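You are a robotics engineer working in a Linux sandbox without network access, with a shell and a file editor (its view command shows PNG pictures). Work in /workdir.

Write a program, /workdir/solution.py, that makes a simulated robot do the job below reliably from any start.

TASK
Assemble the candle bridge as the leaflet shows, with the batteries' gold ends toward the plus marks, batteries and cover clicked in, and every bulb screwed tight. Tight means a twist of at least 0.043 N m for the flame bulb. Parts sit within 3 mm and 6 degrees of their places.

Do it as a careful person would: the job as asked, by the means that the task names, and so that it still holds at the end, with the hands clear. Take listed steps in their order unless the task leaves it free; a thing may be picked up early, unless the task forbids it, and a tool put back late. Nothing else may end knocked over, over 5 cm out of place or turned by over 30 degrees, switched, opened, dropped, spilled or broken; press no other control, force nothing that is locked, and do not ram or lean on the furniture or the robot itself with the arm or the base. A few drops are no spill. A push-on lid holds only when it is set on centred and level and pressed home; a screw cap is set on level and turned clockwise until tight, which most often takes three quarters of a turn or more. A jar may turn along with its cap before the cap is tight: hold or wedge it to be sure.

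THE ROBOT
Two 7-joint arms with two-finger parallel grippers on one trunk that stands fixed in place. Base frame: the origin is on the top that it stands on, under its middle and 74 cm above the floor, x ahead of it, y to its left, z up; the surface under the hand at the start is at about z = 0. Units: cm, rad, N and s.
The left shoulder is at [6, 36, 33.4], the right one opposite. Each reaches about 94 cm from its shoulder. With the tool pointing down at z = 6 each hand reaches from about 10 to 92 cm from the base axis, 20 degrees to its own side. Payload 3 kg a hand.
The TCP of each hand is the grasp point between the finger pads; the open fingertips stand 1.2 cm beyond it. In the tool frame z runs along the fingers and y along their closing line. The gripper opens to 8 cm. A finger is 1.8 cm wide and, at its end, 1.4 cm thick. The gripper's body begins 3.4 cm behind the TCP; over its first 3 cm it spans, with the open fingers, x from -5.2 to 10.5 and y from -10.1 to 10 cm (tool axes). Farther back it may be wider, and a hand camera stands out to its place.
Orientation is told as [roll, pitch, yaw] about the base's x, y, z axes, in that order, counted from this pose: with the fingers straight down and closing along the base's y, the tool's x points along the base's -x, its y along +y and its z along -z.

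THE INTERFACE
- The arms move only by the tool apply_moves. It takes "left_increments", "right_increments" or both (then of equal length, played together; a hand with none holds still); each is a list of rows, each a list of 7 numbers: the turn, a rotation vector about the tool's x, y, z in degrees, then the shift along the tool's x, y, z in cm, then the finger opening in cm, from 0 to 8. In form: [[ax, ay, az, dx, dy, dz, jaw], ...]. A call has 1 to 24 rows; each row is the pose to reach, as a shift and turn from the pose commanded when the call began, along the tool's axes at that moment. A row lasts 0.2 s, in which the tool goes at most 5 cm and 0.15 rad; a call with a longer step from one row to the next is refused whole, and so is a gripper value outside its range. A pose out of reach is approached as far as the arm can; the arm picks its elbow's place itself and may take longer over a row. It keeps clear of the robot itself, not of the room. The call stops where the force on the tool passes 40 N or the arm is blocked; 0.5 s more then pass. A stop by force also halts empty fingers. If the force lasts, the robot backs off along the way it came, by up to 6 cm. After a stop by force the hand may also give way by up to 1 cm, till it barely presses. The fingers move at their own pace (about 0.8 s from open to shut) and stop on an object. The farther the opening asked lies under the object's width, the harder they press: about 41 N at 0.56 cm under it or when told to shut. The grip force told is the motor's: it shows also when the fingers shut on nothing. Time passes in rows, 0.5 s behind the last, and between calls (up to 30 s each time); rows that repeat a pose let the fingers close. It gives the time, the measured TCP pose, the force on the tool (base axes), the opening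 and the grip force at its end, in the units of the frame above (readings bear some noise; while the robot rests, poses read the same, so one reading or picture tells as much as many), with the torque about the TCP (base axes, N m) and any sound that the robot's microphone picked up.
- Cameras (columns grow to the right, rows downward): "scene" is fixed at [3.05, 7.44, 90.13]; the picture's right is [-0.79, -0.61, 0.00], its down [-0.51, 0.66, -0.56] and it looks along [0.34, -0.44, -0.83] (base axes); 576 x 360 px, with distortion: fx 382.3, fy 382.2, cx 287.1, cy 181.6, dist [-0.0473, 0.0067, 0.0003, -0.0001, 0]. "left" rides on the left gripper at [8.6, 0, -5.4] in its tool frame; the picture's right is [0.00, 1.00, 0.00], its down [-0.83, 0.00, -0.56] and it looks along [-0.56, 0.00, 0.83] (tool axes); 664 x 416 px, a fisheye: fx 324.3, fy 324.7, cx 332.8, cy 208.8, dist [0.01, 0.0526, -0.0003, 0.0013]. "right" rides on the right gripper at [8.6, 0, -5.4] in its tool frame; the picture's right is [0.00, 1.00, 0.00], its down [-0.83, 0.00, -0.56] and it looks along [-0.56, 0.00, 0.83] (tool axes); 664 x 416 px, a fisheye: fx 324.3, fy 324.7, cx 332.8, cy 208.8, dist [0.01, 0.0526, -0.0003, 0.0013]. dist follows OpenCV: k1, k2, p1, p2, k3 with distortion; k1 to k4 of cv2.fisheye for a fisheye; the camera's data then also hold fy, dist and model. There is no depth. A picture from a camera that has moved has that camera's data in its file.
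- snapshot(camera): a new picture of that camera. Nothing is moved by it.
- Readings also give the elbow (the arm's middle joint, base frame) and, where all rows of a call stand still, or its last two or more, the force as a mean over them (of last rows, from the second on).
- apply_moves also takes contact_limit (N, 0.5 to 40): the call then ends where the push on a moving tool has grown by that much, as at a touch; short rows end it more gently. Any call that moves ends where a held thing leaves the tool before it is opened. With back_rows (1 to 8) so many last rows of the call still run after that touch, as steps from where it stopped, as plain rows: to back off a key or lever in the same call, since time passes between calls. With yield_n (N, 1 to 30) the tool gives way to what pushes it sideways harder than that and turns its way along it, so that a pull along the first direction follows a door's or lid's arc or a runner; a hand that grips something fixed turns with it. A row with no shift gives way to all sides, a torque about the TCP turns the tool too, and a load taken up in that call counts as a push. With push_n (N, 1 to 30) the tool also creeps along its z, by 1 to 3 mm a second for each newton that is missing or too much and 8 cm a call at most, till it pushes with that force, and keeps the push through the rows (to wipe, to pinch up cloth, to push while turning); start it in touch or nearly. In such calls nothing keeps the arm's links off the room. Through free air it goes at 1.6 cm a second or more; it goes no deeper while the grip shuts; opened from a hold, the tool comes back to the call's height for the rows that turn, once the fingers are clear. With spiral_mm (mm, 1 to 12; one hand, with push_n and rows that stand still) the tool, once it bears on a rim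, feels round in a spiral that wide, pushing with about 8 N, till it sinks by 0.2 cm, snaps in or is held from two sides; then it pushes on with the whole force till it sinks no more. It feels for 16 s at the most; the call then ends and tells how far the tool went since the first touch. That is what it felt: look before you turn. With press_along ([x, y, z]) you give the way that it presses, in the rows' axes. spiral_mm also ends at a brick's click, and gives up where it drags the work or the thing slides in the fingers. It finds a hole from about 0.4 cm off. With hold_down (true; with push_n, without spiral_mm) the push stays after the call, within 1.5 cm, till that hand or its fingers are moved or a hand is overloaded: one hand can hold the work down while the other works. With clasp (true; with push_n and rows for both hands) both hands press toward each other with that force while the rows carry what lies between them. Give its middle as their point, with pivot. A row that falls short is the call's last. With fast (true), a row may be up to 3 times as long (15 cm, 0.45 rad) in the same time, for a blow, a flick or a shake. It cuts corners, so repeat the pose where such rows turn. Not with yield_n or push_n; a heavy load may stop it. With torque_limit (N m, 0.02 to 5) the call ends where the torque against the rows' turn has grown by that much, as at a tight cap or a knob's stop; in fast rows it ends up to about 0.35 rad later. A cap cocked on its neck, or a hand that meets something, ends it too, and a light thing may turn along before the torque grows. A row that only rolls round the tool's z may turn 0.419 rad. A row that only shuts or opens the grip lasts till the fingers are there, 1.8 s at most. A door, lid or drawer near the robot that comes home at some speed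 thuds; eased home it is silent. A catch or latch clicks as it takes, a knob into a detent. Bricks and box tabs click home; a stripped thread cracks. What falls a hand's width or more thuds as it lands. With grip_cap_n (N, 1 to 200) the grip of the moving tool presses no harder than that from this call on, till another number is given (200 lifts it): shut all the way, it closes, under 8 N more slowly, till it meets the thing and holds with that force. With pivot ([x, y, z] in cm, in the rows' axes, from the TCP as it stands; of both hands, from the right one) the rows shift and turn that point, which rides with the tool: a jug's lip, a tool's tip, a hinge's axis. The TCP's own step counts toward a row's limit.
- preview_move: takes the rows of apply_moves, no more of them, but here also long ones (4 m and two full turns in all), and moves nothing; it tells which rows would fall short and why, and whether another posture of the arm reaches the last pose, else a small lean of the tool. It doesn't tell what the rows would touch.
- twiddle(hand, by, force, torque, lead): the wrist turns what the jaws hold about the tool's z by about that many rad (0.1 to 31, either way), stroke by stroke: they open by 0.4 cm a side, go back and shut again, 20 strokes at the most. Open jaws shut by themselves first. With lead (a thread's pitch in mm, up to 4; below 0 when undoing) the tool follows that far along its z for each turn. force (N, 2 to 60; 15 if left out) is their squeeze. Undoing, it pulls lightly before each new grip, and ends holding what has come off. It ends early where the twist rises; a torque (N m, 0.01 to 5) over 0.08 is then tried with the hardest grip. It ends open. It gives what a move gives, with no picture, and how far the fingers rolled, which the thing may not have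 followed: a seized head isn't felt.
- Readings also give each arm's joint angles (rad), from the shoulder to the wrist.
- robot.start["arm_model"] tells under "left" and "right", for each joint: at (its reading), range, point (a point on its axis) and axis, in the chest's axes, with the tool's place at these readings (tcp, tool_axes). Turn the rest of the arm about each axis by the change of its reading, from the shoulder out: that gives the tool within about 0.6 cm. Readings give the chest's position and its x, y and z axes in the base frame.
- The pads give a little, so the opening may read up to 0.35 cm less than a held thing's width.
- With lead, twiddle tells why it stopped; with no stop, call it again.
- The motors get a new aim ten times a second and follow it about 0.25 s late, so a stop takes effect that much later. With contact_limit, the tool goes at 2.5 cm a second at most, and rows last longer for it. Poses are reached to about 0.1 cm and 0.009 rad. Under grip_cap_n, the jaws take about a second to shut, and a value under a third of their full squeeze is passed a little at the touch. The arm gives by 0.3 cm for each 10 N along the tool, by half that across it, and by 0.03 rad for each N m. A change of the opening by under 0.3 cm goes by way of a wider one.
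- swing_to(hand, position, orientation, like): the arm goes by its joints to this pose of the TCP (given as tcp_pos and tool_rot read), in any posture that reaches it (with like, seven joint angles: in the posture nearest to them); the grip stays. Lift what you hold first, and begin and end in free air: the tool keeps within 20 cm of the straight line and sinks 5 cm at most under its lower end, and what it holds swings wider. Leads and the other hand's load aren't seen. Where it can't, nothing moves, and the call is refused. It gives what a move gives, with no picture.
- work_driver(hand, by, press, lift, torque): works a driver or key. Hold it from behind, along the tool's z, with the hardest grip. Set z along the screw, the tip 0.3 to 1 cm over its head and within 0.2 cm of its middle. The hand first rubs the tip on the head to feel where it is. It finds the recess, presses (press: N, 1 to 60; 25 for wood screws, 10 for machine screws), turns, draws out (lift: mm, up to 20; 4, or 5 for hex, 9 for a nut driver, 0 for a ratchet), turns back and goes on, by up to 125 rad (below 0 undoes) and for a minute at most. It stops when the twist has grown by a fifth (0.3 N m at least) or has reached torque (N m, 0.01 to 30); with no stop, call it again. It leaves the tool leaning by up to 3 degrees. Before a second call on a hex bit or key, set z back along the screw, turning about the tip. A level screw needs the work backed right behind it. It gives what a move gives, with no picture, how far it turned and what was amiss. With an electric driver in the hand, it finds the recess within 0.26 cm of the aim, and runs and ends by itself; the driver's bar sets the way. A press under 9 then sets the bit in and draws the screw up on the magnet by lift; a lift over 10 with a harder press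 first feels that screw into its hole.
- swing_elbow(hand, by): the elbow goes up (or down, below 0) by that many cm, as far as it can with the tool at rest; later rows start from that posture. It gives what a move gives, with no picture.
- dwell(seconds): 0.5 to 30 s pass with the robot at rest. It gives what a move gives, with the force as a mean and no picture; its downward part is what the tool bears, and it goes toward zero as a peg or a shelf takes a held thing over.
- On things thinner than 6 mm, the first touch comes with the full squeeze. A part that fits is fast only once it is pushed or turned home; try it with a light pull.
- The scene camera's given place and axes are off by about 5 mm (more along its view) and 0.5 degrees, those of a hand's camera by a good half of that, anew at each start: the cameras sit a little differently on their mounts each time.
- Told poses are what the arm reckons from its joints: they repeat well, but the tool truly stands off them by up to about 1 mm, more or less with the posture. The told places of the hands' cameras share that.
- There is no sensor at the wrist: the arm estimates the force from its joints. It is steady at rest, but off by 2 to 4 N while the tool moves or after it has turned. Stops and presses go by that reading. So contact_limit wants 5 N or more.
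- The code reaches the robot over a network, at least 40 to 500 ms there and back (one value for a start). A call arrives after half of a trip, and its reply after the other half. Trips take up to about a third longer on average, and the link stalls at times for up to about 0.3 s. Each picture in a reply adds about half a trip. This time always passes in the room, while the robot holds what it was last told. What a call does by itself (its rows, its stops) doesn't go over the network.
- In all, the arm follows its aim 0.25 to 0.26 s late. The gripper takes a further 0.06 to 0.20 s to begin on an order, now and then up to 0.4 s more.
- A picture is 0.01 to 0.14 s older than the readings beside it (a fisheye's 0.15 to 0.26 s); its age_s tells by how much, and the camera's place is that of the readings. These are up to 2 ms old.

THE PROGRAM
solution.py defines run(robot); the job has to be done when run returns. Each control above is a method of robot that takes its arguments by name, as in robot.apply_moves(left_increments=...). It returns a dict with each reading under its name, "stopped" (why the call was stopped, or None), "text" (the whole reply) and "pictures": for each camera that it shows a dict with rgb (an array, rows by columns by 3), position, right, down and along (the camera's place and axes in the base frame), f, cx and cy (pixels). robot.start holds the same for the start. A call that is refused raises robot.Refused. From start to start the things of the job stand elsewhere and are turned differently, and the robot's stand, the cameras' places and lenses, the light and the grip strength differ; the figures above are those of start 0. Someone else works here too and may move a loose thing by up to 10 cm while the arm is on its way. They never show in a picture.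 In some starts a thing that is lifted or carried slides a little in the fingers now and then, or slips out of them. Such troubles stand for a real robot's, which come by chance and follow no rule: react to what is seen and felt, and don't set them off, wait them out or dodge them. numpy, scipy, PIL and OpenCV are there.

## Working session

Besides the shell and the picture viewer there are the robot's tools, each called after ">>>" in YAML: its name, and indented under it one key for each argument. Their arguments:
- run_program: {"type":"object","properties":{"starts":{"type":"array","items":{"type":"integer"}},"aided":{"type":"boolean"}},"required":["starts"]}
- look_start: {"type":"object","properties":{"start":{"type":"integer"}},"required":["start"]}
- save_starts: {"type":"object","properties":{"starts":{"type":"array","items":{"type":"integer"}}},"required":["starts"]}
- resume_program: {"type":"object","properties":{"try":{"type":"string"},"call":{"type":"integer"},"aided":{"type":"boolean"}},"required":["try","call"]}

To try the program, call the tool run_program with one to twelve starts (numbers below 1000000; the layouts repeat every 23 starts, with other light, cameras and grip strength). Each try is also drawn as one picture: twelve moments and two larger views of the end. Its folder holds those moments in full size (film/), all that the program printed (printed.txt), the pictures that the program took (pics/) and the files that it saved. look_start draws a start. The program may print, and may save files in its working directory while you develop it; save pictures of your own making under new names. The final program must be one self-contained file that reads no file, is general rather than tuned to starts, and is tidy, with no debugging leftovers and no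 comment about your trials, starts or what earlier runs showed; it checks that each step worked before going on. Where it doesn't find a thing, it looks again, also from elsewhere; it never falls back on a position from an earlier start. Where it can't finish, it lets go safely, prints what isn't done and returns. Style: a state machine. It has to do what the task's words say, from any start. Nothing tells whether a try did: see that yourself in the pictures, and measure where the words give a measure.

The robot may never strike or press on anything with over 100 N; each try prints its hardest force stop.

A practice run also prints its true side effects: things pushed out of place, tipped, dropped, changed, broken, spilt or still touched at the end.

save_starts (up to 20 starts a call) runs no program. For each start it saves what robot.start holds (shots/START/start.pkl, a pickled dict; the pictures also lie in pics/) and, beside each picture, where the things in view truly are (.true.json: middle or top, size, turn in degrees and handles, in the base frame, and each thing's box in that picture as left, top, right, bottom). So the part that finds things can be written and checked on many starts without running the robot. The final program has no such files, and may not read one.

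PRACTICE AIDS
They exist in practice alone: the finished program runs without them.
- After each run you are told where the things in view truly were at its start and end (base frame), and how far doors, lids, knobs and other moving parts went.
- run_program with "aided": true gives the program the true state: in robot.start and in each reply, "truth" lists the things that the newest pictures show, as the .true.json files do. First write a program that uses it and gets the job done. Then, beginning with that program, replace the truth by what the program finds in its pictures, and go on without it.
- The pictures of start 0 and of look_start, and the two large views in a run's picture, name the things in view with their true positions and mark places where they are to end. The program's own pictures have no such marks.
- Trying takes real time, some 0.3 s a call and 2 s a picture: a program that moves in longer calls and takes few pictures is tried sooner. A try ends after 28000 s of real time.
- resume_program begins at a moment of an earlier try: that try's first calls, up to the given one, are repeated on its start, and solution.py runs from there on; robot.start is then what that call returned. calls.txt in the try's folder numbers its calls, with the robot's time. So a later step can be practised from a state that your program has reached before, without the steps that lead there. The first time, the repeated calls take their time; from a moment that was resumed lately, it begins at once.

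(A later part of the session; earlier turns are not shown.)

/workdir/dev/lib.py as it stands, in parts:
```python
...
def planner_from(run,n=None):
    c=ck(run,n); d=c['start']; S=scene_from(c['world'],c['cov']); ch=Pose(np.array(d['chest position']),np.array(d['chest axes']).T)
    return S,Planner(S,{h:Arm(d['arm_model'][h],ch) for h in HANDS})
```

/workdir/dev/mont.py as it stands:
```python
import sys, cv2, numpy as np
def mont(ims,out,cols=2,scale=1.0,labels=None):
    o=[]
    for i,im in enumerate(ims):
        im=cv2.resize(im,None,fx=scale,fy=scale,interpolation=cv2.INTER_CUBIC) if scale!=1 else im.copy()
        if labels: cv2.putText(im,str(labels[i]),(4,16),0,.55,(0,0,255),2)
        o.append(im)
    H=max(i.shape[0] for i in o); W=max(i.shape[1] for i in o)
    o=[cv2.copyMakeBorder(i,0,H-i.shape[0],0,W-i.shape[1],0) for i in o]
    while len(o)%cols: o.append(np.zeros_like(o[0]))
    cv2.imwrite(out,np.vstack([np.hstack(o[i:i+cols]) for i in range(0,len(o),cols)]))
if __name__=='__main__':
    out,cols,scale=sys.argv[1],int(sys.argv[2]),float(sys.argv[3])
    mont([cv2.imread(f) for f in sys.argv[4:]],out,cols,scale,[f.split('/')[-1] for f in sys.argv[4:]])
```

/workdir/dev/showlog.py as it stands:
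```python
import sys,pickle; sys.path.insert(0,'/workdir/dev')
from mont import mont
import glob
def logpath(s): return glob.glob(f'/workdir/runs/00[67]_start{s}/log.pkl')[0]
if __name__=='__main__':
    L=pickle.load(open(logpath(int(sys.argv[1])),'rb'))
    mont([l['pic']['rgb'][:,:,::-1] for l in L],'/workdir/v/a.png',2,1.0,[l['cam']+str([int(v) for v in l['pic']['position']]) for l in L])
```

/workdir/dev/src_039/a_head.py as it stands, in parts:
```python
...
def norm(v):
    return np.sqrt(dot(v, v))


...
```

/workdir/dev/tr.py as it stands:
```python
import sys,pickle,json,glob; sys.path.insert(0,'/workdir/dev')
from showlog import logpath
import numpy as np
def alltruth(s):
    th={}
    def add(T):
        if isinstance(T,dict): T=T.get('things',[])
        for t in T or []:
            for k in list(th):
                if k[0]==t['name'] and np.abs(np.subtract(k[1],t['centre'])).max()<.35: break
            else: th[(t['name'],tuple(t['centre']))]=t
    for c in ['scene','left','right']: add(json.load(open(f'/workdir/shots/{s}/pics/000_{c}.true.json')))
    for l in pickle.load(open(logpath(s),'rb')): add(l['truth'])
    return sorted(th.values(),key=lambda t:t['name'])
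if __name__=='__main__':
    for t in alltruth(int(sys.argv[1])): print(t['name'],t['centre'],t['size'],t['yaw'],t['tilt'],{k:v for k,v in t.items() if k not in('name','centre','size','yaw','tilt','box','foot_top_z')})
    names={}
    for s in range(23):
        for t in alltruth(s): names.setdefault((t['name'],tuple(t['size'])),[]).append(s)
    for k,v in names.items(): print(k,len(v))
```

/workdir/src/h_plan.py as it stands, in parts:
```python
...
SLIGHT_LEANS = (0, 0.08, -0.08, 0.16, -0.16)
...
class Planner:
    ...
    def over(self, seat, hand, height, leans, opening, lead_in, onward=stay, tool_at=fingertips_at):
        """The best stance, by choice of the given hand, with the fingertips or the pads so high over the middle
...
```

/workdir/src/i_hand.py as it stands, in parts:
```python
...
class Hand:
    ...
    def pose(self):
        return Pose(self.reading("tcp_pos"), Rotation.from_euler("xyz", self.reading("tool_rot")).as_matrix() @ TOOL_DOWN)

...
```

```bash
cd /workdir; cat dev/t80.py | head -40; cat dev/lib.py | head -60
```

```text
# random moved parts: which have no grip
exec(open("/workdir/dev/t71.py").read().split("\nif __name__")[0])
if __name__=='__main__':
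    runs=sorted(r.split('/')[-1] for r in glob.glob('/workdir/runs/03[127]_*')); by={int(r.split('start')[1])%23:r for r in runs}; runs=list(by.values())[int(sys.argv[1])::2]; out=[]
    for run in runs:
        rng=np.random.default_rng(int(run[-3:])); line_=run
        for idx,reps in ((0,8),(2,4),(3,14),(8,3),(13,3)):
            n=ck_for(run,idx)
            if n is None: continue
            S,Pl=planner_from(run,n); seat=S.seats[idx]; parts=[p for p in S.loose if p.kind is seat.kind]
            for k in range(reps*bool(parts)):
                part=parts[k%len(parts)]; p0=part.pose
                for _ in range(50):
                    a=rng.uniform(0,6.28); c=p0.p+rng.uniform(5,10)*vec(np.cos(a),np.sin(a),0); R=turn(UP,rng.uniform(-.5,.5))@p0.R
                    c[2]=-(seat.kind.corners@R[2]).min(); part.pose=Pose(c,R); pts=part.pose.apply(part.kind.hull); S.keep_out,ko=S.keep_out[:1],S.keep_out
                    ok=S.on_workplace(c[None])[0] and S.distance(pts,part).min()>0.3 and min(norm(pts[:,:2]-B).min() for B in BASES.values())>9; S.keep_out=ko
                    if ok and S.leaflet.distance(pts).min()>0.3 and S.mat.pose.local(pts)[:,0].max()<36.3:
                        g=graspable(Pl,part); out.append((run,n,idx,S.loose.index(part),tuple(part.pose),g))
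                        if not g: line_+=f' {part.kind.name[-4:]}{part.pose.p[:2].round().astype(int).tolist()}'
                        break
                part.pose=p0
        print(line_,flush=True)
    pickle.dump(out,open(f'/tmp/moved{sys.argv[1]}.pkl','wb')); print(len(out),sum(not o[-1] for o in out))
import sys,glob,pickle,time,json; sys.path.insert(0,'/workdir/dev')
for f in sorted(glob.glob('/workdir/src/*.py'),key=lambda f:f.split('/')[-1].replace('_','0')): exec(compile(open(f).read(),f,'exec'))
from mont import mont
from showlog import logpath
from tr import alltruth
np.set_printoptions(precision=3,suppress=True,linewidth=170)
def toolpose(r,h): return Pose(vec(*r[h+'_tcp_pos']),Rotation.from_euler('xyz',r[h+'_tool_rot']).as_matrix()@TOOL_DOWN)
def views(path,cams=None,tint=True):
    L=pickle.load(open(path,'rb')); cams={} if cams is None else cams; V=[]
    for l in L:
        h=l['cam']; t=toolpose(l['reply'],h)
        if h not in cams: cams[h]=Camera(l['pic'],t)
        v=View(l['pic']['rgb'],cams[h],t,l['reply'][h+'_opening']); v.hand=h; v.tag=l.get('tag',''); V.append(v)
        if tint: cams[h].tints.append(table_tint(v.rgb))
    return V,cams
def draw(v,things,sc=2,others=(),crop=None,gam=.7):
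    im=cv2.resize((255*(v.rgb[:,:,::-1]/255.)**gam).astype(np.uint8),None,fx=sc,fy=sc,interpolation=cv2.INTER_CUBIC)
    for t in things:
        f=t if isinstance(t,Trace) else trace(v,t,[o for o in others if o is not t],3)
        if not f: continue
        pl,st=f.match(np.zeros(len(f.points)),1.)
        for p,e,s in zip(f.pixels,pl,st): cv2.circle(im,tuple(np.round(((p+.5)*sc-.5)*8).astype(int).tolist()),8,(0,255,0) if abs(e)<.6 and s>.15 else (0,0,255),-1,cv2.LINE_AA,3)
    if crop: im=im[crop[1]*sc:crop[3]*sc,crop[0]*sc:crop[2]*sc]
    return im
def survey(s):
    V,cams=views(logpath(s)); m,b=pickle.load(open(f'/workdir/dev/cal{s}.pkl','rb'))
    for h in cams: cams[h].mount=Pose(*m[h])
    return V,cams,Thing(BRIDGE,Pose(*b))
def zoom(v,things,centre,r=40,size=360,others=()):
    c=np.clip(v.project(centre),r,(664-r,416-r)).astype(int); sc=max(2,round(size/2/r))
    return cv2.resize(draw(v,things,sc,others,crop=(c[0]-r,c[1]-r,c[0]+r,c[1]+r)),(size,size),interpolation=cv2.INTER_AREA)
KINDS={k.name:k for k in (COVER,BATTERY,SLEEVE,RING,BULB)}
def world(s):
    m,l,P,cov=pickle.load(open(f'/workdir/dev/world{s}.pkl','rb'))
    return Thing(MAT,Pose(*m)),Thing(LEAFLET,Pose(*l)),[Thing(KINDS[k],Pose(*p)) for k,p in P],cov
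def ck(run,n=None):
    fs=sorted(glob.glob(f'/workdir/runs/{run}/ck*.pkl'),key=lambda f:int(f.split('ck')[-1][:-4]))
    return pickle.load(open(fs[-1] if n is None else [f for f in fs if int(f.split('ck')[-1][:-4])<=n][-1],'rb'))
def scene_from(w,cov=None):
    S=Scene(Thing(BRIDGE,Pose(*w['bridge'])),Thing(MAT,Pose(*w['mat'])),Thing(LEAFLET,Pose(*w['leaflet']))); S.stale=False
    for k,p,a in w['loose']: S.loose.append(Thing(KINDS[k],Pose(*p))); S.loose[-1].set_aside=a
    for x,f in zip(S.seats,w['seats']): x.filled,x.fast,x.done=f
    if cov:
        S.clutter.covered=cov
        for c in cov: S.clutter.gaps[c]=CELL*(ndimage.distance_transform_edt(~cov[c])-ndimage.distance_transform_edt(cov[c]))
    return S
def looks(run):
    L=pickle.load(open(f'/workdir/runs/{run}/looks.pkl','rb')); c=ck(run); cams={}
    for h,d in c['cams'].items(): cams[h]=object.__new__(Camera); vars(cams[h]).update(d,told=Pose(*d['told']),mount=Pose(*d['mount']))
    fs=[f for f in sorted(glob.glob(f'/workdir/runs/{run}/pics/*.png'),key=lambda f:int(f.split('/')[-1].split('_')[0])) if not f.split('/')[-1].startswith('000')]
    def view(i):
        l=L[i]; v=View(cv2.imread(fs[i])[:,:,::-1].copy(),cams[l['hand']],Pose(*l['tool']),l['opening'],l['held'] and Thing(KINDS[l['held'][0]],Pose(*l['held'][1]))); v.log=l; return v
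    return L,view
def planner_from(run,n=None):
    c=ck(run,n); d=c['start']; S=scene_from(c['world'],c['cov']); ch=Pose(np.array(d['chest position']),np.array(d['chest axes']).T)
    return S,Planner(S,{h:Arm(d['arm_model'][h],ch) for h in HANDS})
```

```bash
cd /workdir; export OMP_NUM_THREADS=1 OPENBLAS_NUM_THREADS=1
grep -h -i "twiddle" runs/037_start202/dbg.txt | head -20 | cut -c1-200 | tail -5
cat > dev/t90.py <<'E'
exec(open("/workdir/dev/t71.py").read().split("\nif __name__")[0])
runs=sorted(r.split('/')[-1] for r in glob.glob('/workdir/runs/03[127]_*')); by={int(r.split('start')[1])%23:r for r in runs}; runs=list(by.values())[int(sys.argv[1])::2]
for run in runs:
    S,Pl=planner_from(run); S.loose=[]; line_=run
    for idx in range(13,18):
        for i,s in enumerate(S.seats): s.filled=i<=idx
        out=[]
        for h,at in ((-.3,fingertips_at),(.5,pads_at)):
            try:
                st=Pl.over(S.seats[idx],'left',h,SLIGHT_LEANS,3.2,3.4,strokes,at); out.append('%s%.2f'%(st.hand[0],norm(st.pose.R[:2,2])))
            except Trouble: out.append('NONE')
        line_+='  '+'/'.join(out)
    print(line_,flush=True)
E
(timeout 400 python3 dev/t90.py 0 > /tmp/o0 2>&1 &  timeout 400 python3 dev/t90.py 1 > /tmp/o1 2>&1; wait); cat /tmp/o0 /tmp/o1
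```

```text
037_start187  l0.00/l0.00  l0.00/l0.00  l0.00/l0.00  l0.00/l0.00  l0.00/l0.00
037_start194  l0.00/l0.00  l0.00/l0.00  l0.00/l0.00  l0.00/l0.00  l0.00/l0.00
037_start197  l0.00/l0.00  l0.00/l0.00  l0.00/l0.00  l0.00/l0.00  l0.00/l0.00
031_start178  l0.00/l0.00  l0.00/l0.00  l0.00/l0.00  l0.00/l0.00  l0.00/l0.00
037_start204  l0.00/l0.00  l0.00/l0.00  l0.00/l0.00  l0.00/l0.00  l0.00/l0.00
032_start161  r0.08/l0.16  r0.00/r0.00  l0.16/l0.08  r0.00/r0.00  r0.00/r0.00
032_start163  l0.00/l0.00  l0.00/l0.00  l0.00/l0.00  l0.00/l0.00  l0.00/l0.00
032_start166  l0.00/l0.00  r0.00/r0.00  l0.00/l0.00  r0.00/r0.00  l0.00/l0.00
032_start170  l0.00/l0.00  l0.00/l0.00  l0.00/l0.00  l0.00/l0.00  l0.00/l0.00
032_start175  l0.00/l0.00  l0.00/l0.00  l0.00/l0.00  l0.00/l0.00  l0.00/l0.00
037_start192  l0.00/l0.00  l0.00/l0.00  l0.00/l0.00  l0.00/l0.00  l0.00/l0.00
037_start206  l0.00/l0.00  r0.00/r0.00  l0.00/l0.00  l0.00/l0.00  l0.00/l0.00
031_start168  l0.00/l0.00  l0.00/l0.00  l0.00/l0.00  l0.00/l0.00  l0.00/l0.00
031_start172  l0.00/l0.00  l0.00/l0.00  l0.00/l0.00  l0.00/l0.00  l0.00/l0.00
037_start199  l0.00/l0.00  l0.00/l0.00  l0.00/l0.00  l0.00/l0.00  l0.00/l0.00
031_start180  l0.00/l0.00  l0.00/l0.00  l0.00/l0.00  l0.00/l0.00  l0.00/l0.00
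031_start182  r0.00/r0.00  l0.00/l0.00  l0.00/l0.00  l0.00/l0.00  l0.00/l0.00
032_start162  l0.00/l0.00  l0.00/l0.00  l0.00/l0.00  l0.00/l0.00  l0.00/l0.00
032_start165  l0.00/l0.00  l0.00/l0.00  l0.00/l0.00  l0.00/l0.00  l0.00/l0.00
037_start190  l0.16/l0.08  l0.00/l0.00  l0.00/l0.00  l0.00/l0.00  l0.00/l0.00
032_start173  l0.00/l0.00  l0.00/l0.00  l0.00/l0.00  l0.00/l0.00  l0.00/l0.00
037_start200  l0.00/l0.08  l0.00/l0.00  l0.00/l0.00  l0.00/l0.00  l0.00/l0.00
037_start202  r0.00/r0.00  r0.00/r0.00  r0.00/r0.00  r0.00/r0.00  r0.00/r0.00
```

```bash
cd /workdir; grep -i -h "twi\|roll" runs/03[1-7]*/dbg.txt | head -24 | cut -c1-220; python3 -m pyflakes solution.py 2>&1 | head; python3 -c "import ast;ast.parse(open('solution.py').read())"; grep -n -i "debug\|truth\|pickle\|open(" solution.py | head; awk 'length>130' solution.py | wc -l
```

```text
 #509 twidd l t=821 p=[39.14, 2.94, 12.76] r=[-0.0, -0.0, -3.02] F=[-0.4, 1.3, 1.4] o=3.1 g=0.1  ['fingers rolled: 1.204']
 #511 twidd l t=831 p=[39.08, 3.0, 12.7] r=[0.0, -0.01, -3.02] F=[-1.2, 1.0, -0.4] o=3.12 g=0.1  ['fingers rolled: 1.204']
 #513 twidd l t=841 p=[39.15, 3.01, 12.68] r=[-0.0, -0.0, -3.02] F=[-0.4, 0.6, 1.5] o=3.14 g=0.2  ['fingers rolled: 1.204']
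 #515 twidd l t=851 p=[39.07, 3.01, 12.67] r=[0.0, -0.01, -3.02] F=[-0.6, 1.9, 0.8] o=3.0 g=0.2  ['fingers rolled: 1.204']
 #517 twidd l t=860 p=[39.17, 3.01, 12.7] r=[-0.0, -0.01, -3.02] F=[-0.5, 0.4, 1.1] o=3.1 g=0.0  ['fingers rolled: 1.204']
 #519 twidd l t=870 p=[39.12, 2.99, 12.59] r=[0.0, -0.01, -3.03] F=[0.2, 1.7, 1.1] o=3.14 g=0.0  ['fingers rolled: 1.204']
 #521 twidd l t=880 p=[39.11, 3.0, 12.61] r=[0.0, -0.01, -3.02] F=[0.0, 1.6, 1.0] o=3.12 g=0.1  ['fingers rolled: 1.204']
 #523 twidd l t=890 p=[39.14, 3.02, 12.57] r=[0.0, -0.01, -3.03] F=[-0.1, 0.8, 0.0] o=3.1 g=0.0  ['fingers rolled: 1.204']
 #525 twidd l t=900 p=[39.0, 3.02, 12.54] r=[0.0, -0.0, -3.02] F=[-0.5, 0.0, 0.7] o=3.12 g=0.0  ['fingers rolled: 1.204']
 #527 twidd l t=910 p=[39.12, 3.02, 12.62] r=[0.0, -0.01, -3.02] F=[-0.3, 0.8, -0.1] o=3.14 g=0.0  ['fingers rolled: 1.204']
 #529 twidd l t=920 p=[39.11, 3.07, 12.44] r=[0.0, -0.01, -3.02] F=[0.4, 1.9, 0.8] o=3.1 g=0.2  ['fingers rolled: 1.204']
 #531 twidd l t=929 p=[39.06, 3.02, 12.5] r=[-0.0, 0.0, -3.02] F=[0.4, 0.9, 1.4] o=3.12 g=0.0  ['fingers rolled: 1.204']
 #533 twidd l t=939 p=[39.06, 3.04, 12.39] r=[-0.0, -0.01, -3.02] F=[-0.6, 0.1, 1.4] o=3.14 g=0.1  ['fingers rolled: 1.204']
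 #535 twidd l t=949 p=[39.08, 3.02, 12.38] r=[0.0, -0.0, -3.02] F=[0.2, 2.1, 0.8] o=3.12 g=0.1  ['fingers rolled: 1.204']
 #537 twidd l t=959 p=[39.16, 3.07, 12.35] r=[0.0, -0.01, -3.02] F=[-0.2, 0.9, 0.8] o=3.1 g=0.1  ['fingers rolled: 1.204']
 #539 twidd l t=974 p=[39.1, 2.93, 12.32] r=[0.0, -0.01, -2.02] F=[-1.2, 1.2, 1.2] o=3.14 g=0.0  ['fingers rolled: 0.559', 'stopped: the twist at the wrist rose to the torque asked for']
 #541 twidd l t=986 p=[39.16, 3.03, 12.31] r=[-0.01, -0.0, -1.87] F=[-1.3, 1.5, 0.5] o=3.12 g=0.2  ['fingers rolled: 0.035', 'stopped: the twist at the wrist rose to the torque asked for']
 #569 twidd r t=1035 p=[41.02, -20.88, 12.79] r=[-0.01, 0.0, -0.16] F=[-1.1, -2.8, -4.0] o=3.1 g=0.0  ['fingers rolled: 1.204']
 #571 twidd r t=1045 p=[40.96, -20.88, 12.72] r=[-0.0, 0.0, -0.15] F=[-2.0, -1.3, -3.9] o=3.12 g=0.0  ['fingers rolled: 1.204']
 #573 twidd r t=1055 p=[41.0, -20.91, 12.64] r=[-0.0, -0.0, -0.16] F=[-0.1, -0.7, -4.4] o=3.14 g=0.0  ['fingers rolled: 1.204']
 #575 twidd r t=1064 p=[40.97, -20.92, 12.61] r=[-0.01, 0.0, -0.15] F=[-0.1, -1.5, -4.8] o=3.1 g=0.0  ['fingers rolled: 1.204']
 #577 twidd r t=1074 p=[40.97, -20.92, 12.64] r=[-0.0, 0.0, -0.16] F=[-0.8, -1.7, -4.6] o=3.1 g=0.0  ['fingers rolled: 1.204']
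 #579 twidd r t=1084 p=[40.98, -20.94, 12.67] r=[-0.01, -0.0, -0.15] F=[-1.6, -1.0, -4.3] o=3.12 g=0.1  ['fingers rolled: 1.204']
 #581 twidd r t=1094 p=[41.04, -20.93, 12.5] r=[-0.0, 0.0, -0.15] F=[-0.6, -1.7, -6.0] o=3.12 g=0.1  ['fingers rolled: 1.204']
python3.13: No module named pyflakes
0
```

```bash
cd /workdir; cp solution.py dev/clean_040.py
```

```text
(no output)
```

>>> run_program:
  starts: [230,236,223,222,224,226,228,233,238,240]

```text
start 230: the program ran to its end; ended at 1979 s after 806 calls; force stops 0; side effects: none; picture: runs/041_start230/film.png
truly, at the start (base frame, cm): candle bridge middle [32.7, -46.1, 7.4], turned -25.0 degrees; drip ring middle [22.4, -18.3, 0.6], turned -45.0 degrees; candle sleeve middle [17.8, -24.1, 2.9], turned -177.0 degrees; drip ring middle [58.8, -11.9, 0.6], turned -32.0 degrees; candle sleeve middle [26.5, -13.4, 1.0], turned -24.0 degrees; drip ring middle [32.1, -15.6, 0.6], turned 96.0 degrees; candle sleeve middle [41.8, -30.3, 2.9], turned 148.0 degrees; drip ring middle [42.7, -14.8, 0.6], turned 26.0 degrees; candle sleeve middle [65.1, -19.2, 1.0], turned -40.0 degrees; drip ring middle [68.4, -14.3, 0.6], turned 75.0 degrees; candle sleeve middle [49.0, -13.4, 1.0], turned -96.0 degrees; flame bulb middle [45.3, -61.9, 2.6], turned 53.0 degrees; flame bulb middle [27.0, -63.0, 2.6], turned 63.0 degrees; flame bulb middle [30.2, -89.0, 2.6], turned 119.0 degrees; flame bulb middle [50.8, -64.4, 2.6], turned 25.0 degrees; flame bulb middle [36.0, -78.6, 2.6], turned 0.0 degrees
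truly, at the end (base frame, cm): candle bridge middle [35.7, -47.5, 7.4], turned -24.0 degrees; drip ring middle [31.7, -41.7, 6.2], turned -30.0 degrees; candle sleeve middle [26.2, -39.3, 7.4], turned 139.0 degrees; drip ring middle [48.1, -49.2, 4.0], turned 178.0 degrees; candle sleeve middle [37.2, -44.2, 11.8], turned 67.0 degrees; drip ring middle [42.6, -46.7, 6.2], turned -84.0 degrees; candle sleeve middle [48.0, -49.2, 7.4], turned 178.0 degrees; drip ring middle [26.1, -39.3, 4.0], turned 42.0 degrees; candle sleeve middle [42.5, -46.7, 9.6], turned -98.0 degrees; drip ring middle [37.1, -44.2, 8.4], turned -139.0 degrees; candle sleeve middle [31.7, -41.7, 9.6], turned 127.0 degrees; flame bulb middle [42.6, -46.7, 14.2], turned 165.0 degrees; flame bulb middle [31.7, -41.8, 14.2], turned 100.0 degrees; flame bulb middle [48.0, -49.2, 12.0], turned 157.0 degrees; flame bulb middle [37.1, -44.3, 16.4], turned 16.0 degrees; flame bulb middle [26.2, -39.3, 12.0], turned 82.0 degrees
done: battery at -3 cm
done: battery at +3 cm
done: cover at +0 cm
done: drip ring at -12 cm
done: drip ring at +12 cm
done: drip ring at -6 cm
done: drip ring at +6 cm
done: drip ring at +0 cm
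done: sleeve at -12 cm
done: sleeve at +12 cm
look: the hand does not get to its pose
done: sleeve at -6 cm
done: sleeve at +6 cm
done: sleeve at +0 cm
done: bulb at -12 cm
done: bulb at +12 cm
done: bulb at -6 cm
done: bulb at +6 cm
done: bulb at +0 cm
the candle bridge is assembled

start 236: the program ran to its end; ended at 2357 s after 904 calls; force stops 0; side effects: none; picture: runs/041_start236/film.png
truly, at the start (base frame, cm): candle bridge middle [12.8, -15.8, 7.4], turned 7.0 degrees; drip ring middle [5.8, 18.4, 0.6], turned 123.0 degrees; candle sleeve middle [43.6, 1.9, 2.9], turned 179.0 degrees; drip ring middle [34.7, 20.2, 0.6], turned 3.0 degrees; candle sleeve middle [17.9, 24.1, 2.9], turned 156.0 degrees; drip ring middle [51.6, 20.7, 0.6], turned 105.0 degrees; candle sleeve middle [18.5, -0.1, 2.9], turned -63.0 degrees; drip ring middle [30.2, 7.4, 0.6], turned 10.0 degrees; candle sleeve middle [31.0, 1.0, 2.9], turned 17.0 degrees; drip ring middle [43.9, 23.6, 0.6], turned 163.0 degrees; candle sleeve middle [11.0, 12.4, 2.9], turned -85.0 degrees; flame bulb middle [43.4, -7.5, 2.6], turned 122.0 degrees; flame bulb middle [38.8, -15.8, 2.6], turned 102.0 degrees; flame bulb middle [13.8, -2.2, 2.6], turned 157.0 degrees; flame bulb middle [40.5, -48.8, 2.6], turned -71.0 degrees; flame bulb middle [37.0, -7.4, 2.6], turned -138.0 degrees
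truly, at the end (base frame, cm): candle bridge middle [14.2, -11.0, 7.4], turned 7.0 degrees; drip ring middle [13.8, -7.6, 8.4], turned -84.0 degrees; candle sleeve middle [1.9, -9.0, 7.4], turned 14.0 degrees; drip ring middle [19.8, -6.9, 6.2], turned -88.0 degrees; candle sleeve middle [19.8, -6.9, 9.6], turned -84.0 degrees; drip ring middle [7.8, -8.3, 6.2], turned -46.0 degrees; candle sleeve middle [13.8, -7.5, 11.8], turned -78.0 degrees; drip ring middle [25.8, -6.2, 4.0], turned -154.0 degrees; candle sleeve middle [25.7, -6.1, 7.4], turned -60.0 degrees; drip ring middle [1.9, -9.0, 4.0], turned 120.0 degrees; candle sleeve middle [7.8, -8.3, 9.6], turned -40.0 degrees; flame bulb middle [25.7, -6.1, 12.0], turned 95.0 degrees; flame bulb middle [7.9, -8.3, 14.2], turned 103.0 degrees; flame bulb middle [13.8, -7.6, 16.4], turned 176.0 degrees; flame bulb middle [19.8, -6.8, 14.2], turned 102.0 degrees; flame bulb middle [1.9, -9.0, 12.0], turned 72.0 degrees
done: battery at -3 cm
pick: the hand met something on its way to the battery
done: battery at +3 cm
done: cover at +0 cm
done: drip ring at -12 cm
done: drip ring at +12 cm
done: drip ring at -6 cm
done: drip ring at +6 cm
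done: drip ring at +0 cm
done: sleeve at -12 cm
done: sleeve at +12 cm
done: sleeve at -6 cm
done: sleeve at +6 cm
done: sleeve at +0 cm
done: bulb at -12 cm
done: bulb at +12 cm
done: bulb at -6 cm
done: bulb at +6 cm
done: bulb at +0 cm
the candle bridge is assembled

start 223: the program ran to its end; ended at 2246 s after 857 calls; force stops 0; side effects: none; picture: runs/041_start223/film.png
truly, at the start (base frame, cm): candle bridge middle [26.9, -29.5, 7.4], turned 98.0 degrees; drip ring middle [7.1, -20.1, 0.6], turned -156.0 degrees; candle sleeve middle [44.2, 1.3, 2.9], turned -85.0 degrees; drip ring middle [9.6, -5.7, 0.6], turned -42.0 degrees; candle sleeve middle [16.3, -1.4, 2.9], turned -35.0 degrees; drip ring middle [39.5, -20.4, 0.6], turned 99.0 degrees; candle sleeve middle [15.3, -23.0, 2.9], turned -21.0 degrees; drip ring middle [29.4, 1.2, 0.6], turned 91.0 degrees; candle sleeve middle [28.5, -9.4, 2.9], turned -144.0 degrees; drip ring middle [66.1, -0.8, 0.6], turned -66.0 degrees; candle sleeve middle [65.3, 0.2, 4.0], turned -137.0 degrees; flame bulb middle [16.2, -54.4, 2.6], turned 94.0 degrees; flame bulb middle [22.8, -59.7, 2.6], turned 36.0 degrees; flame bulb middle [38.6, -32.2, 2.6], turned -80.0 degrees; flame bulb middle [60.3, -61.5, 2.6], turned 76.0 degrees; flame bulb middle [42.5, -43.3, 2.6], turned -112.0 degrees
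truly, at the end (base frame, cm): candle bridge middle [29.8, -27.9, 7.4], turned 94.0 degrees; drip ring middle [26.8, -34.1, 6.2], turned 55.0 degrees; candle sleeve middle [27.2, -40.1, 7.4], turned 178.0 degrees; drip ring middle [25.9, -22.2, 6.2], turned 78.0 degrees; candle sleeve middle [25.4, -16.2, 7.4], turned -9.0 degrees; drip ring middle [27.3, -40.1, 4.0], turned 158.0 degrees; candle sleeve middle [26.3, -28.2, 11.8], turned -21.0 degrees; drip ring middle [25.4, -16.2, 4.0], turned -104.0 degrees; candle sleeve middle [25.9, -22.2, 9.6], turned -125.0 degrees; drip ring middle [26.3, -28.1, 8.4], turned 111.0 degrees; candle sleeve middle [26.8, -34.1, 9.6], turned -18.0 degrees; flame bulb middle [26.4, -28.1, 16.4], turned 175.0 degrees; flame bulb middle [26.8, -34.1, 14.2], turned 87.0 degrees; flame bulb middle [27.3, -40.1, 12.0], turned -91.0 degrees; flame bulb middle [25.9, -22.1, 14.2], turned 155.0 degrees; flame bulb middle [25.5, -16.1, 12.0], turned -50.0 degrees
done: battery at -3 cm
done: battery at +3 cm
done: cover at +0 cm
done: drip ring at -12 cm
done: drip ring at +12 cm
done: drip ring at -6 cm
done: drip ring at +6 cm
no way to the drip ring at +0 cm yet
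done: drip ring at +0 cm
done: sleeve at -12 cm
done: sleeve at +12 cm
done: sleeve at -6 cm
done: sleeve at +6 cm
done: sleeve at +0 cm
done: bulb at -12 cm
done: bulb at +12 cm
done: bulb at -6 cm
done: bulb at +6 cm
done: bulb at +0 cm
the candle bridge is assembled

start 222: the program ran to its end; ended at 2002 s after 781 calls; force stops 0; side effects: none; picture: runs/041_start222/film.png
truly, at the start (base frame, cm): candle bridge middle [33.3, 1.5, 7.4], turned -90.0 degrees; drip ring middle [25.9, 37.6, 0.6], turned -20.0 degrees; candle sleeve middle [54.4, 39.6, 2.9], turned 130.0 degrees; drip ring middle [20.8, 15.9, 0.6], turned 18.0 degrees; candle sleeve middle [44.8, 13.6, 2.9], turned -4.0 degrees; drip ring middle [14.8, 25.5, 0.6], turned -100.0 degrees; candle sleeve middle [21.1, -4.6, 2.9], turned 10.0 degrees; drip ring middle [66.5, 31.1, 0.6], turned 151.0 degrees; candle sleeve middle [24.7, 32.2, 1.0], turned -6.0 degrees; drip ring middle [37.1, 32.0, 0.6], turned 73.0 degrees; candle sleeve middle [45.7, 33.2, 2.9], turned 47.0 degrees; flame bulb middle [21.1, 4.8, 2.6], turned 52.0 degrees; flame bulb middle [35.3, -29.5, 2.6], turned -138.0 degrees; flame bulb middle [38.1, -40.1, 2.6], turned 111.0 degrees; flame bulb middle [16.0, -5.3, 2.6], turned -142.0 degrees; flame bulb middle [49.7, -34.2, 3.4], turned -28.0 degrees
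truly, at the end (base frame, cm): candle bridge middle [33.5, 1.4, 7.4], turned -90.0 degrees; drip ring middle [37.0, 7.4, 6.2], turned -7.0 degrees; candle sleeve middle [37.0, 7.4, 9.6], turned 116.0 degrees; drip ring middle [37.0, -10.5, 4.0], turned -118.0 degrees; candle sleeve middle [37.0, -4.5, 9.6], turned -110.0 degrees; drip ring middle [36.9, 1.4, 8.4], turned -12.0 degrees; candle sleeve middle [37.1, -10.6, 7.4], turned -20.0 degrees; drip ring middle [37.0, -4.6, 6.2], turned -24.0 degrees; candle sleeve middle [37.0, 1.5, 11.8], turned 89.0 degrees; drip ring middle [36.9, 13.4, 4.0], turned 179.0 degrees; candle sleeve middle [37.0, 13.4, 7.4], turned -88.0 degrees; flame bulb middle [36.9, 13.4, 12.0], turned 72.0 degrees; flame bulb middle [37.0, -4.6, 14.2], turned -60.0 degrees; flame bulb middle [37.0, 1.4, 16.4], turned -102.0 degrees; flame bulb middle [37.0, -10.6, 12.0], turned -47.0 degrees; flame bulb middle [37.0, 7.4, 14.2], turned -173.0 degrees
done: battery at -3 cm
done: battery at +3 cm
done: cover at +0 cm
done: drip ring at -12 cm
done: drip ring at +12 cm
done: drip ring at -6 cm
done: drip ring at +6 cm
done: drip ring at +0 cm
done: sleeve at -12 cm
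done: sleeve at +12 cm
done: sleeve at -6 cm
done: sleeve at +6 cm
done: sleeve at +0 cm
done: bulb at -12 cm
done: bulb at +12 cm
done: bulb at -6 cm
done: bulb at +6 cm
done: bulb at +0 cm
the candle bridge is assembled

start 224: the program ran to its end; ended at 2225 s after 963 calls; force stops 0; side effects: none; picture: runs/041_start224/film.png
truly, at the start (base frame, cm): candle bridge middle [35.6, -18.9, 7.4], turned -86.0 degrees; drip ring middle [23.6, 12.4, 0.6], turned 92.0 degrees; candle sleeve middle [49.6, 14.1, 2.9], turned -174.0 degrees; drip ring middle [45.6, 12.8, 0.6], turned -83.0 degrees; candle sleeve middle [64.7, 13.9, 4.0], turned 144.0 degrees; drip ring middle [64.1, 13.8, 0.6], turned -140.0 degrees; candle sleeve middle [51.2, 11.6, 1.0], turned 86.0 degrees; drip ring middle [33.4, 18.8, 0.6], turned -109.0 degrees; candle sleeve middle [35.7, 13.2, 2.9], turned 16.0 degrees; drip ring middle [48.1, -8.0, 0.6], turned 57.0 degrees; candle sleeve middle [22.4, 18.9, 2.9], turned -1.0 degrees; flame bulb middle [35.3, -59.2, 2.6], turned 78.0 degrees; flame bulb middle [19.7, -21.5, 2.6], turned -110.0 degrees; flame bulb middle [57.7, -43.9, 2.6], turned -36.0 degrees; flame bulb middle [47.7, -21.8, 2.6], turned -32.0 degrees; flame bulb middle [55.0, -48.2, 3.4], turned 40.0 degrees
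truly, at the end (base frame, cm): candle bridge middle [36.1, -19.0, 7.4], turned -87.0 degrees; drip ring middle [38.9, -6.8, 4.0], turned 152.0 degrees; candle sleeve middle [39.9, -24.8, 9.6], turned 168.0 degrees; drip ring middle [39.3, -12.8, 6.2], turned -142.0 degrees; candle sleeve middle [39.2, -12.7, 9.6], turned -52.0 degrees; drip ring middle [39.6, -18.8, 8.4], turned 68.0 degrees; candle sleeve middle [39.6, -18.8, 11.8], turned 52.0 degrees; drip ring middle [40.3, -30.8, 4.0], turned 45.0 degrees; candle sleeve middle [40.4, -30.7, 7.4], turned 75.0 degrees; drip ring middle [40.0, -24.8, 6.2], turned 147.0 degrees; candle sleeve middle [39.0, -6.8, 7.4], turned 43.0 degrees; flame bulb middle [39.3, -12.8, 14.2], turned -159.0 degrees; flame bulb middle [39.6, -18.8, 16.4], turned 61.0 degrees; flame bulb middle [40.0, -24.8, 14.2], turned -117.0 degrees; flame bulb middle [40.3, -30.7, 12.0], turned -77.0 degrees; battery cover middle [32.5, -19.2, 2.8], turned -87.0 degrees
done: battery at -3 cm
done: battery at +3 cm
done: cover at +0 cm
done: drip ring at -12 cm
done: drip ring at +12 cm
done: drip ring at -6 cm
done: drip ring at +6 cm
no way to the drip ring at +0 cm yet
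done: drip ring at +0 cm
done: sleeve at -12 cm
pick: stopped in row 4 (left hand): the held thing left the tool; the commanded pose is now the measured one
done: sleeve at +12 cm
done: sleeve at -6 cm
done: sleeve at +6 cm
done: sleeve at +0 cm
done: bulb at -12 cm
done: bulb at +12 cm
done: bulb at -6 cm
done: bulb at +6 cm
done: bulb at +0 cm
the candle bridge is assembled

start 226: the program ran to its end; ended at 2427 s after 866 calls; force stops 0; side effects: none; picture: runs/041_start226/film.png
truly, at the start (base frame, cm): candle bridge middle [32.7, 2.3, 7.4], turned -89.0 degrees; drip ring middle [23.9, 32.4, 0.6], turned 117.0 degrees; candle sleeve middle [35.9, 22.3, 4.1], turned 60.0 degrees; drip ring middle [8.0, 7.7, 0.6], turned 74.0 degrees; candle sleeve middle [10.2, 10.8, 2.9], turned 147.0 degrees; drip ring middle [16.6, 1.1, 0.6], turned 147.0 degrees; candle sleeve middle [17.2, 29.3, 2.9], turned 88.0 degrees; drip ring middle [44.3, 7.4, 0.6], turned 82.0 degrees; candle sleeve middle [47.4, 15.6, 2.9], turned -151.0 degrees; drip ring middle [44.1, 14.5, 0.6], turned -146.0 degrees; candle sleeve middle [50.8, 37.1, 2.9], turned -152.0 degrees; flame bulb middle [28.4, -26.7, 2.6], turned -1.0 degrees; flame bulb middle [20.5, -8.7, 2.6], turned -54.0 degrees; flame bulb middle [15.0, -10.1, 2.6], turned 25.0 degrees; flame bulb middle [45.4, -10.0, 2.6], turned 105.0 degrees; flame bulb middle [58.1, -25.7, 2.6], turned -135.0 degrees
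truly, at the end (base frame, cm): candle bridge middle [32.9, 2.3, 7.4], turned -89.0 degrees; drip ring middle [36.6, -9.6, 4.0], turned -108.0 degrees; candle sleeve middle [36.3, 8.3, 9.6], turned 33.0 degrees; drip ring middle [36.5, 2.4, 8.4], turned 69.0 degrees; candle sleeve middle [36.6, -3.7, 9.6], turned -5.0 degrees; drip ring middle [36.2, 14.3, 4.0], turned 116.0 degrees; candle sleeve middle [36.4, 2.3, 11.8], turned 140.0 degrees; drip ring middle [36.3, 8.4, 6.2], turned 81.0 degrees; candle sleeve middle [36.2, 14.3, 7.4], turned -76.0 degrees; drip ring middle [36.6, -3.7, 6.2], turned 90.0 degrees; candle sleeve middle [36.6, -9.6, 7.4], turned 72.0 degrees; flame bulb middle [36.2, 14.3, 12.0], turned -148.0 degrees; flame bulb middle [36.7, -9.7, 12.0], turned -156.0 degrees; flame bulb middle [36.3, 8.3, 14.2], turned -46.0 degrees; flame bulb middle [36.6, -3.7, 14.2], turned -89.0 degrees; flame bulb middle [36.4, 2.3, 16.4], turned 29.0 degrees
done: battery at -3 cm
done: battery at +3 cm
done: cover at +0 cm
done: drip ring at -12 cm
done: drip ring at +12 cm
done: drip ring at -6 cm
pick: the drip ring has left the fingers
done: drip ring at +6 cm
done: drip ring at +0 cm
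done: sleeve at -12 cm
done: sleeve at +12 cm
done: sleeve at -6 cm
done: sleeve at +6 cm
pick: stopped in row 4 (right hand): the held thing left the tool; the commanded pose is now the measured one
done: sleeve at +0 cm
done: bulb at -12 cm
done: bulb at +12 cm
done: bulb at -6 cm
done: bulb at +6 cm
done: bulb at +0 cm
the candle bridge is assembled

start 228: the program ran to its end; ended at 2194 s after 785 calls; force stops 0; side effects: none; picture: runs/041_start228/film.png
truly, at the start (base frame, cm): candle bridge middle [23.6, 0.7, 7.4], turned -90.0 degrees; drip ring middle [11.0, 23.5, 0.6], turned 32.0 degrees; candle sleeve middle [34.7, 6.1, 2.9], turned 141.0 degrees; drip ring middle [43.9, 9.1, 0.6], turned 122.0 degrees; candle sleeve middle [51.6, -0.3, 2.9], turned 7.0 degrees; candle sleeve middle [21.1, 29.2, 2.9], turned 14.0 degrees; drip ring middle [36.1, 33.7, 0.6], turned 25.0 degrees; candle sleeve middle [47.1, 28.4, 1.0], turned 176.0 degrees; drip ring middle [55.9, 31.6, 0.6], turned 33.0 degrees; candle sleeve middle [55.1, 40.5, 2.9], turned 167.0 degrees; flame bulb middle [34.8, -16.3, 2.6], turned 81.0 degrees; flame bulb middle [59.5, -29.5, 2.6], turned 170.0 degrees; flame bulb middle [38.5, -8.0, 2.6], turned -144.0 degrees; flame bulb middle [38.1, 10.6, 2.6], turned -97.0 degrees; flame bulb middle [36.9, 0.7, 2.6], turned -120.0 degrees; battery middle [64.0, -23.6, 1.3], turned -97.0 degrees
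truly, at the end (base frame, cm): candle bridge middle [23.9, 0.7, 7.4], turned -89.0 degrees; drip ring middle [27.5, 0.7, 8.4], turned 158.0 degrees; candle sleeve middle [27.4, 6.8, 9.6], turned -164.0 degrees; drip ring middle [27.7, -11.3, 4.0], turned 77.0 degrees; candle sleeve middle [27.3, 12.8, 7.4], turned 112.0 degrees; drip ring middle [27.5, -5.2, 6.2], turned -152.0 degrees; candle sleeve middle [27.6, -5.2, 9.6], turned 43.0 degrees; drip ring middle [27.2, 12.7, 4.0], turned -131.0 degrees; candle sleeve middle [27.5, 0.8, 11.8], turned -111.0 degrees; drip ring middle [27.4, 6.7, 6.2], turned -86.0 degrees; candle sleeve middle [27.7, -11.3, 7.4], turned 78.0 degrees; flame bulb middle [27.6, -11.3, 12.0], turned 146.0 degrees; flame bulb middle [27.4, 0.7, 16.4], turned -50.0 degrees; flame bulb middle [27.2, 12.7, 12.0], turned -65.0 degrees; flame bulb middle [27.5, -5.3, 14.2], turned -97.0 degrees; flame bulb middle [27.3, 6.7, 14.2], turned -162.0 degrees
done: battery at -3 cm
done: battery at +3 cm
done: cover at +0 cm
done: drip ring at -12 cm
done: drip ring at +12 cm
done: drip ring at -6 cm
done: drip ring at +6 cm
done: drip ring at +0 cm
done: sleeve at -12 cm
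done: sleeve at +12 cm
done: sleeve at -6 cm
done: sleeve at +6 cm
done: sleeve at +0 cm
done: bulb at -12 cm
done: bulb at +12 cm
done: bulb at -6 cm
done: bulb at +6 cm
done: bulb at +0 cm
the candle bridge is assembled

start 233: the program ran to its end; ended at 2098 s after 850 calls; force stops 0; side effects: none; picture: runs/041_start233/film.png
truly, at the start (base frame, cm): candle bridge middle [36.3, -9.2, 7.4], turned -86.0 degrees; candle sleeve middle [52.1, 16.4, 2.9], turned -77.0 degrees; drip ring middle [58.4, 27.1, 0.6], turned -38.0 degrees; candle sleeve middle [30.0, 25.3, 1.0], turned 36.0 degrees; candle sleeve middle [51.9, 23.1, 2.9], turned -168.0 degrees; drip ring middle [34.5, 20.9, 0.6], turned 73.0 degrees; candle sleeve middle [44.8, 25.9, 2.9], turned -60.0 degrees; drip ring middle [18.7, 30.4, 0.6], turned 119.0 degrees; candle sleeve middle [22.7, 23.1, 2.9], turned -113.0 degrees; flame bulb middle [22.5, -4.5, 2.6], turned -74.0 degrees; flame bulb middle [49.3, -15.9, 2.6], turned -127.0 degrees; flame bulb middle [48.5, -1.0, 2.6], turned 147.0 degrees; flame bulb middle [42.6, -46.9, 2.6], turned 91.0 degrees; battery middle [21.3, -17.7, 1.3], turned -79.0 degrees; battery middle [48.5, -48.3, 1.3], turned 78.0 degrees; battery cover middle [31.5, -43.8, 1.6], turned -8.0 degrees
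truly, at the end (base frame, cm): candle bridge middle [36.7, -9.2, 7.4], turned -86.0 degrees; drip ring middle [39.8, -2.9, 6.2], turned 43.0 degrees; candle sleeve middle [40.6, -14.9, 9.6], turned -32.0 degrees; drip ring middle [39.4, 3.0, 4.0], turned -83.0 degrees; candle sleeve middle [40.2, -8.9, 11.8], turned -97.0 degrees; drip ring middle [41.0, -21.0, 4.0], turned -170.0 degrees; candle sleeve middle [41.0, -20.9, 7.4], turned -169.0 degrees; drip ring middle [40.2, -8.9, 8.4], turned 85.0 degrees; candle sleeve middle [39.4, 3.0, 7.4], turned 0.0 degrees; drip ring middle [40.6, -14.9, 6.2], turned 126.0 degrees; candle sleeve middle [39.8, -3.0, 9.6], turned 127.0 degrees; flame bulb middle [39.4, 3.0, 12.0], turned 97.0 degrees; flame bulb middle [40.2, -9.0, 16.4], turned -33.0 degrees; flame bulb middle [40.6, -14.9, 14.2], turned -91.0 degrees; flame bulb middle [41.0, -20.9, 12.0], turned 37.0 degrees; flame bulb middle [39.8, -3.0, 14.2], turned -12.0 degrees
done: battery at -3 cm
done: battery at +3 cm
done: cover at +0 cm
done: drip ring at -12 cm
done: drip ring at +12 cm
done: drip ring at -6 cm
done: drip ring at +6 cm
done: drip ring at +0 cm
done: sleeve at -12 cm
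done: sleeve at +12 cm
done: sleeve at -6 cm
done: sleeve at +6 cm
done: sleeve at +0 cm
done: bulb at -12 cm
done: bulb at +12 cm
done: bulb at -6 cm
done: bulb at +6 cm
done: bulb at +0 cm
the candle bridge is assembled

start 238: the program ran to its end; ended at 2011 s after 819 calls; force stops 0; side effects: none; picture: runs/041_start238/film.png
truly, at the start (base frame, cm): candle bridge middle [22.1, -19.7, 7.4], turned -5.0 degrees; drip ring middle [24.3, 16.8, 0.6], turned 14.0 degrees; candle sleeve middle [16.9, 3.7, 2.9], turned -108.0 degrees; drip ring middle [56.6, 10.5, 0.6], turned 53.0 degrees; candle sleeve middle [50.7, -14.0, 2.9], turned -51.0 degrees; drip ring middle [28.1, -3.0, 0.6], turned 110.0 degrees; candle sleeve middle [50.8, -24.7, 2.9], turned -16.0 degrees; drip ring middle [54.8, 18.5, 0.6], turned 94.0 degrees; candle sleeve middle [57.5, 13.8, 2.9], turned -52.0 degrees; drip ring middle [40.5, -4.4, 0.6], turned -174.0 degrees; candle sleeve middle [60.1, 7.0, 1.0], turned 48.0 degrees; flame bulb middle [58.1, -51.0, 2.6], turned 143.0 degrees; flame bulb middle [55.7, -46.5, 2.6], turned -64.0 degrees; flame bulb middle [38.9, -32.9, 2.6], turned 175.0 degrees; flame bulb middle [47.7, -56.6, 2.6], turned 165.0 degrees; flame bulb middle [45.0, -16.8, 2.6], turned -23.0 degrees
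truly, at the end (base frame, cm): candle bridge middle [25.4, -16.8, 7.4], turned -5.0 degrees; drip ring middle [31.7, -13.8, 6.2], turned -136.0 degrees; candle sleeve middle [31.7, -13.9, 9.6], turned 87.0 degrees; drip ring middle [25.7, -13.2, 8.4], turned 84.0 degrees; candle sleeve middle [37.6, -14.4, 7.4], turned -50.0 degrees; drip ring middle [13.7, -12.1, 4.0], turned 170.0 degrees; candle sleeve middle [19.7, -12.6, 9.6], turned 179.0 degrees; drip ring middle [19.7, -12.7, 6.2], turned -68.0 degrees; candle sleeve middle [13.7, -12.1, 7.4], turned -143.0 degrees; drip ring middle [37.7, -14.4, 4.0], turned 67.0 degrees; candle sleeve middle [25.7, -13.2, 11.8], turned -22.0 degrees; flame bulb middle [37.6, -14.4, 12.0], turned 118.0 degrees; flame bulb middle [25.7, -13.3, 16.4], turned -89.0 degrees; flame bulb middle [13.7, -12.1, 12.0], turned -167.0 degrees; flame bulb middle [31.7, -13.8, 14.2], turned 108.0 degrees; flame bulb middle [19.7, -12.7, 14.2], turned 50.0 degrees
pick: the fingers closed to 0.0 cm at the battery
done: battery at -3 cm
done: battery at +3 cm
done: cover at +0 cm
done: drip ring at -12 cm
done: drip ring at +12 cm
done: drip ring at -6 cm
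done: drip ring at +6 cm
done: drip ring at +0 cm
done: sleeve at -12 cm
done: sleeve at +12 cm
done: sleeve at -6 cm
done: sleeve at +6 cm
done: sleeve at +0 cm
done: bulb at -12 cm
done: bulb at +12 cm
done: bulb at -6 cm
done: bulb at +6 cm
done: bulb at +0 cm
the candle bridge is assembled

start 240: the program ran to its end; ended at 2055 s after 761 calls; force stops 0; side effects: none; picture: runs/041_start240/film.png
truly, at the start (base frame, cm): candle bridge middle [33.1, -9.9, 7.4], turned -89.0 degrees; drip ring middle [46.0, 4.1, 0.6], turned -46.0 degrees; candle sleeve middle [34.4, 12.4, 4.1], turned -43.0 degrees; drip ring middle [21.4, 27.8, 0.6], turned -59.0 degrees; candle sleeve middle [60.8, 23.9, 2.9], turned -118.0 degrees; drip ring middle [58.2, 19.9, 0.6], turned 70.0 degrees; candle sleeve middle [19.6, 10.2, 2.9], turned -71.0 degrees; drip ring middle [46.0, -18.1, 0.6], turned -9.0 degrees; candle sleeve middle [49.3, 5.7, 2.9], turned -31.0 degrees; drip ring middle [58.3, 27.9, 0.6], turned 159.0 degrees; candle sleeve middle [51.5, 18.4, 2.9], turned 23.0 degrees; flame bulb middle [21.6, -18.2, 2.6], turned 22.0 degrees; flame bulb middle [48.2, -5.0, 2.6], turned 6.0 degrees; flame bulb middle [47.3, -13.0, 2.6], turned 9.0 degrees; flame bulb middle [43.4, -6.8, 2.6], turned -109.0 degrees; battery middle [62.9, -33.5, 1.3], turned -172.0 degrees
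truly, at the end (base frame, cm): candle bridge middle [33.1, -9.9, 7.4], turned -89.0 degrees; drip ring middle [36.5, -9.8, 8.4], turned -151.0 degrees; candle sleeve middle [36.6, -15.8, 9.6], turned 136.0 degrees; drip ring middle [36.4, 2.1, 4.0], turned -85.0 degrees; candle sleeve middle [36.7, -21.9, 7.4], turned -89.0 degrees; drip ring middle [36.7, -21.8, 4.0], turned 146.0 degrees; candle sleeve middle [36.5, -3.9, 9.6], turned -44.0 degrees; drip ring middle [36.6, -15.8, 6.2], turned 100.0 degrees; candle sleeve middle [36.4, 2.1, 7.4], turned -120.0 degrees; drip ring middle [36.5, -3.9, 6.2], turned 159.0 degrees; candle sleeve middle [36.5, -9.8, 11.8], turned 38.0 degrees; flame bulb middle [36.7, -21.9, 12.0], turned -154.0 degrees; flame bulb middle [36.6, -15.9, 14.2], turned 54.0 degrees; flame bulb middle [36.4, 2.1, 12.0], turned -34.0 degrees; flame bulb middle [36.5, -3.9, 14.2], turned 44.0 degrees; flame bulb middle [36.6, -9.9, 16.4], turned -151.0 degrees
done: battery at -3 cm
done: battery at +3 cm
done: cover at +0 cm
done: drip ring at -12 cm
done: drip ring at +12 cm
done: drip ring at -6 cm
done: drip ring at +6 cm
done: drip ring at +0 cm
done: sleeve at -12 cm
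done: sleeve at +12 cm
done: sleeve at -6 cm
done: sleeve at +6 cm
done: sleeve at +0 cm
done: bulb at -12 cm
done: bulb at +12 cm
done: bulb at -6 cm
done: bulb at +6 cm
done: bulb at +0 cm
the candle bridge is assembled
```

```bash
cd /workdir; python3 dev/ver.py 041 230:35.7,-47.5,-24 236:14.2,-11.0,7 223:29.8,-27.9,94 222:33.5,1.4,-90 224:36.1,-19.0,-87 226:32.9,2.3,-89 228:23.9,0.7,-89 233:36.7,-9.2,-86 238:25.4,-16.8,-5 240:33.1,-9.9,-89
```

```text
230 [(17, 8, [13, 13]), (17, 8, [13, 12]), (33, 6, [13, 12]), (17, 8, [14, 11]), (17, 8, [13, 12])]
236 [(17, 8, [13, 12]), (17, 8, [13, 12]), (17, 8, [13, 12]), (17, 8, [14, 12]), (17, 8, [13, 12])]
223 [(17, 8, [13, 12]), (17, 8, [14, 12]), (17, 8, [13, 12]), (17, 8, [13, 12]), (17, 8, [14, 12])]
222 [(17, 8, [13, 12]), (17, 8, [13, 12]), (17, 8, [13, 12]), (17, 8, [13, 12]), (17, 8, [13, 12])]
224 [(17, 8, [13, 12]), (17, 8, [14, 11]), (17, 8, [13, 12]), (17, 8, [14, 12]), (17, 8, [13, 12])]
226 [(17, 8, [14, 12]), (17, 8, [14, 13]), (17, 8, [14, 13]), (17, 8, [14, 12]), (17, 8, [15, 13])]
228 [(17, 8, [14, 12]), (17, 8, [14, 12]), (17, 8, [14, 12]), (17, 8, [13, 13]), (17, 8, [13, 11])]
233 [(17, 8, [14, 12]), (17, 8, [14, 12]), (17, 8, [14, 13]), (17, 8, [14, 12]), (17, 8, [13, 12])]
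238 [(17, 8, [13, 12]), (17, 8, [13, 12]), (17, 8, [13, 12]), (17, 8, [13, 12]), (17, 8, [13, 12])]
240 [(17, 8, [13, 12]), (17, 8, [12, 12]), (17, 8, [14, 12]), (17, 8, [13, 12]), (17, 8, [14, 12])]
```

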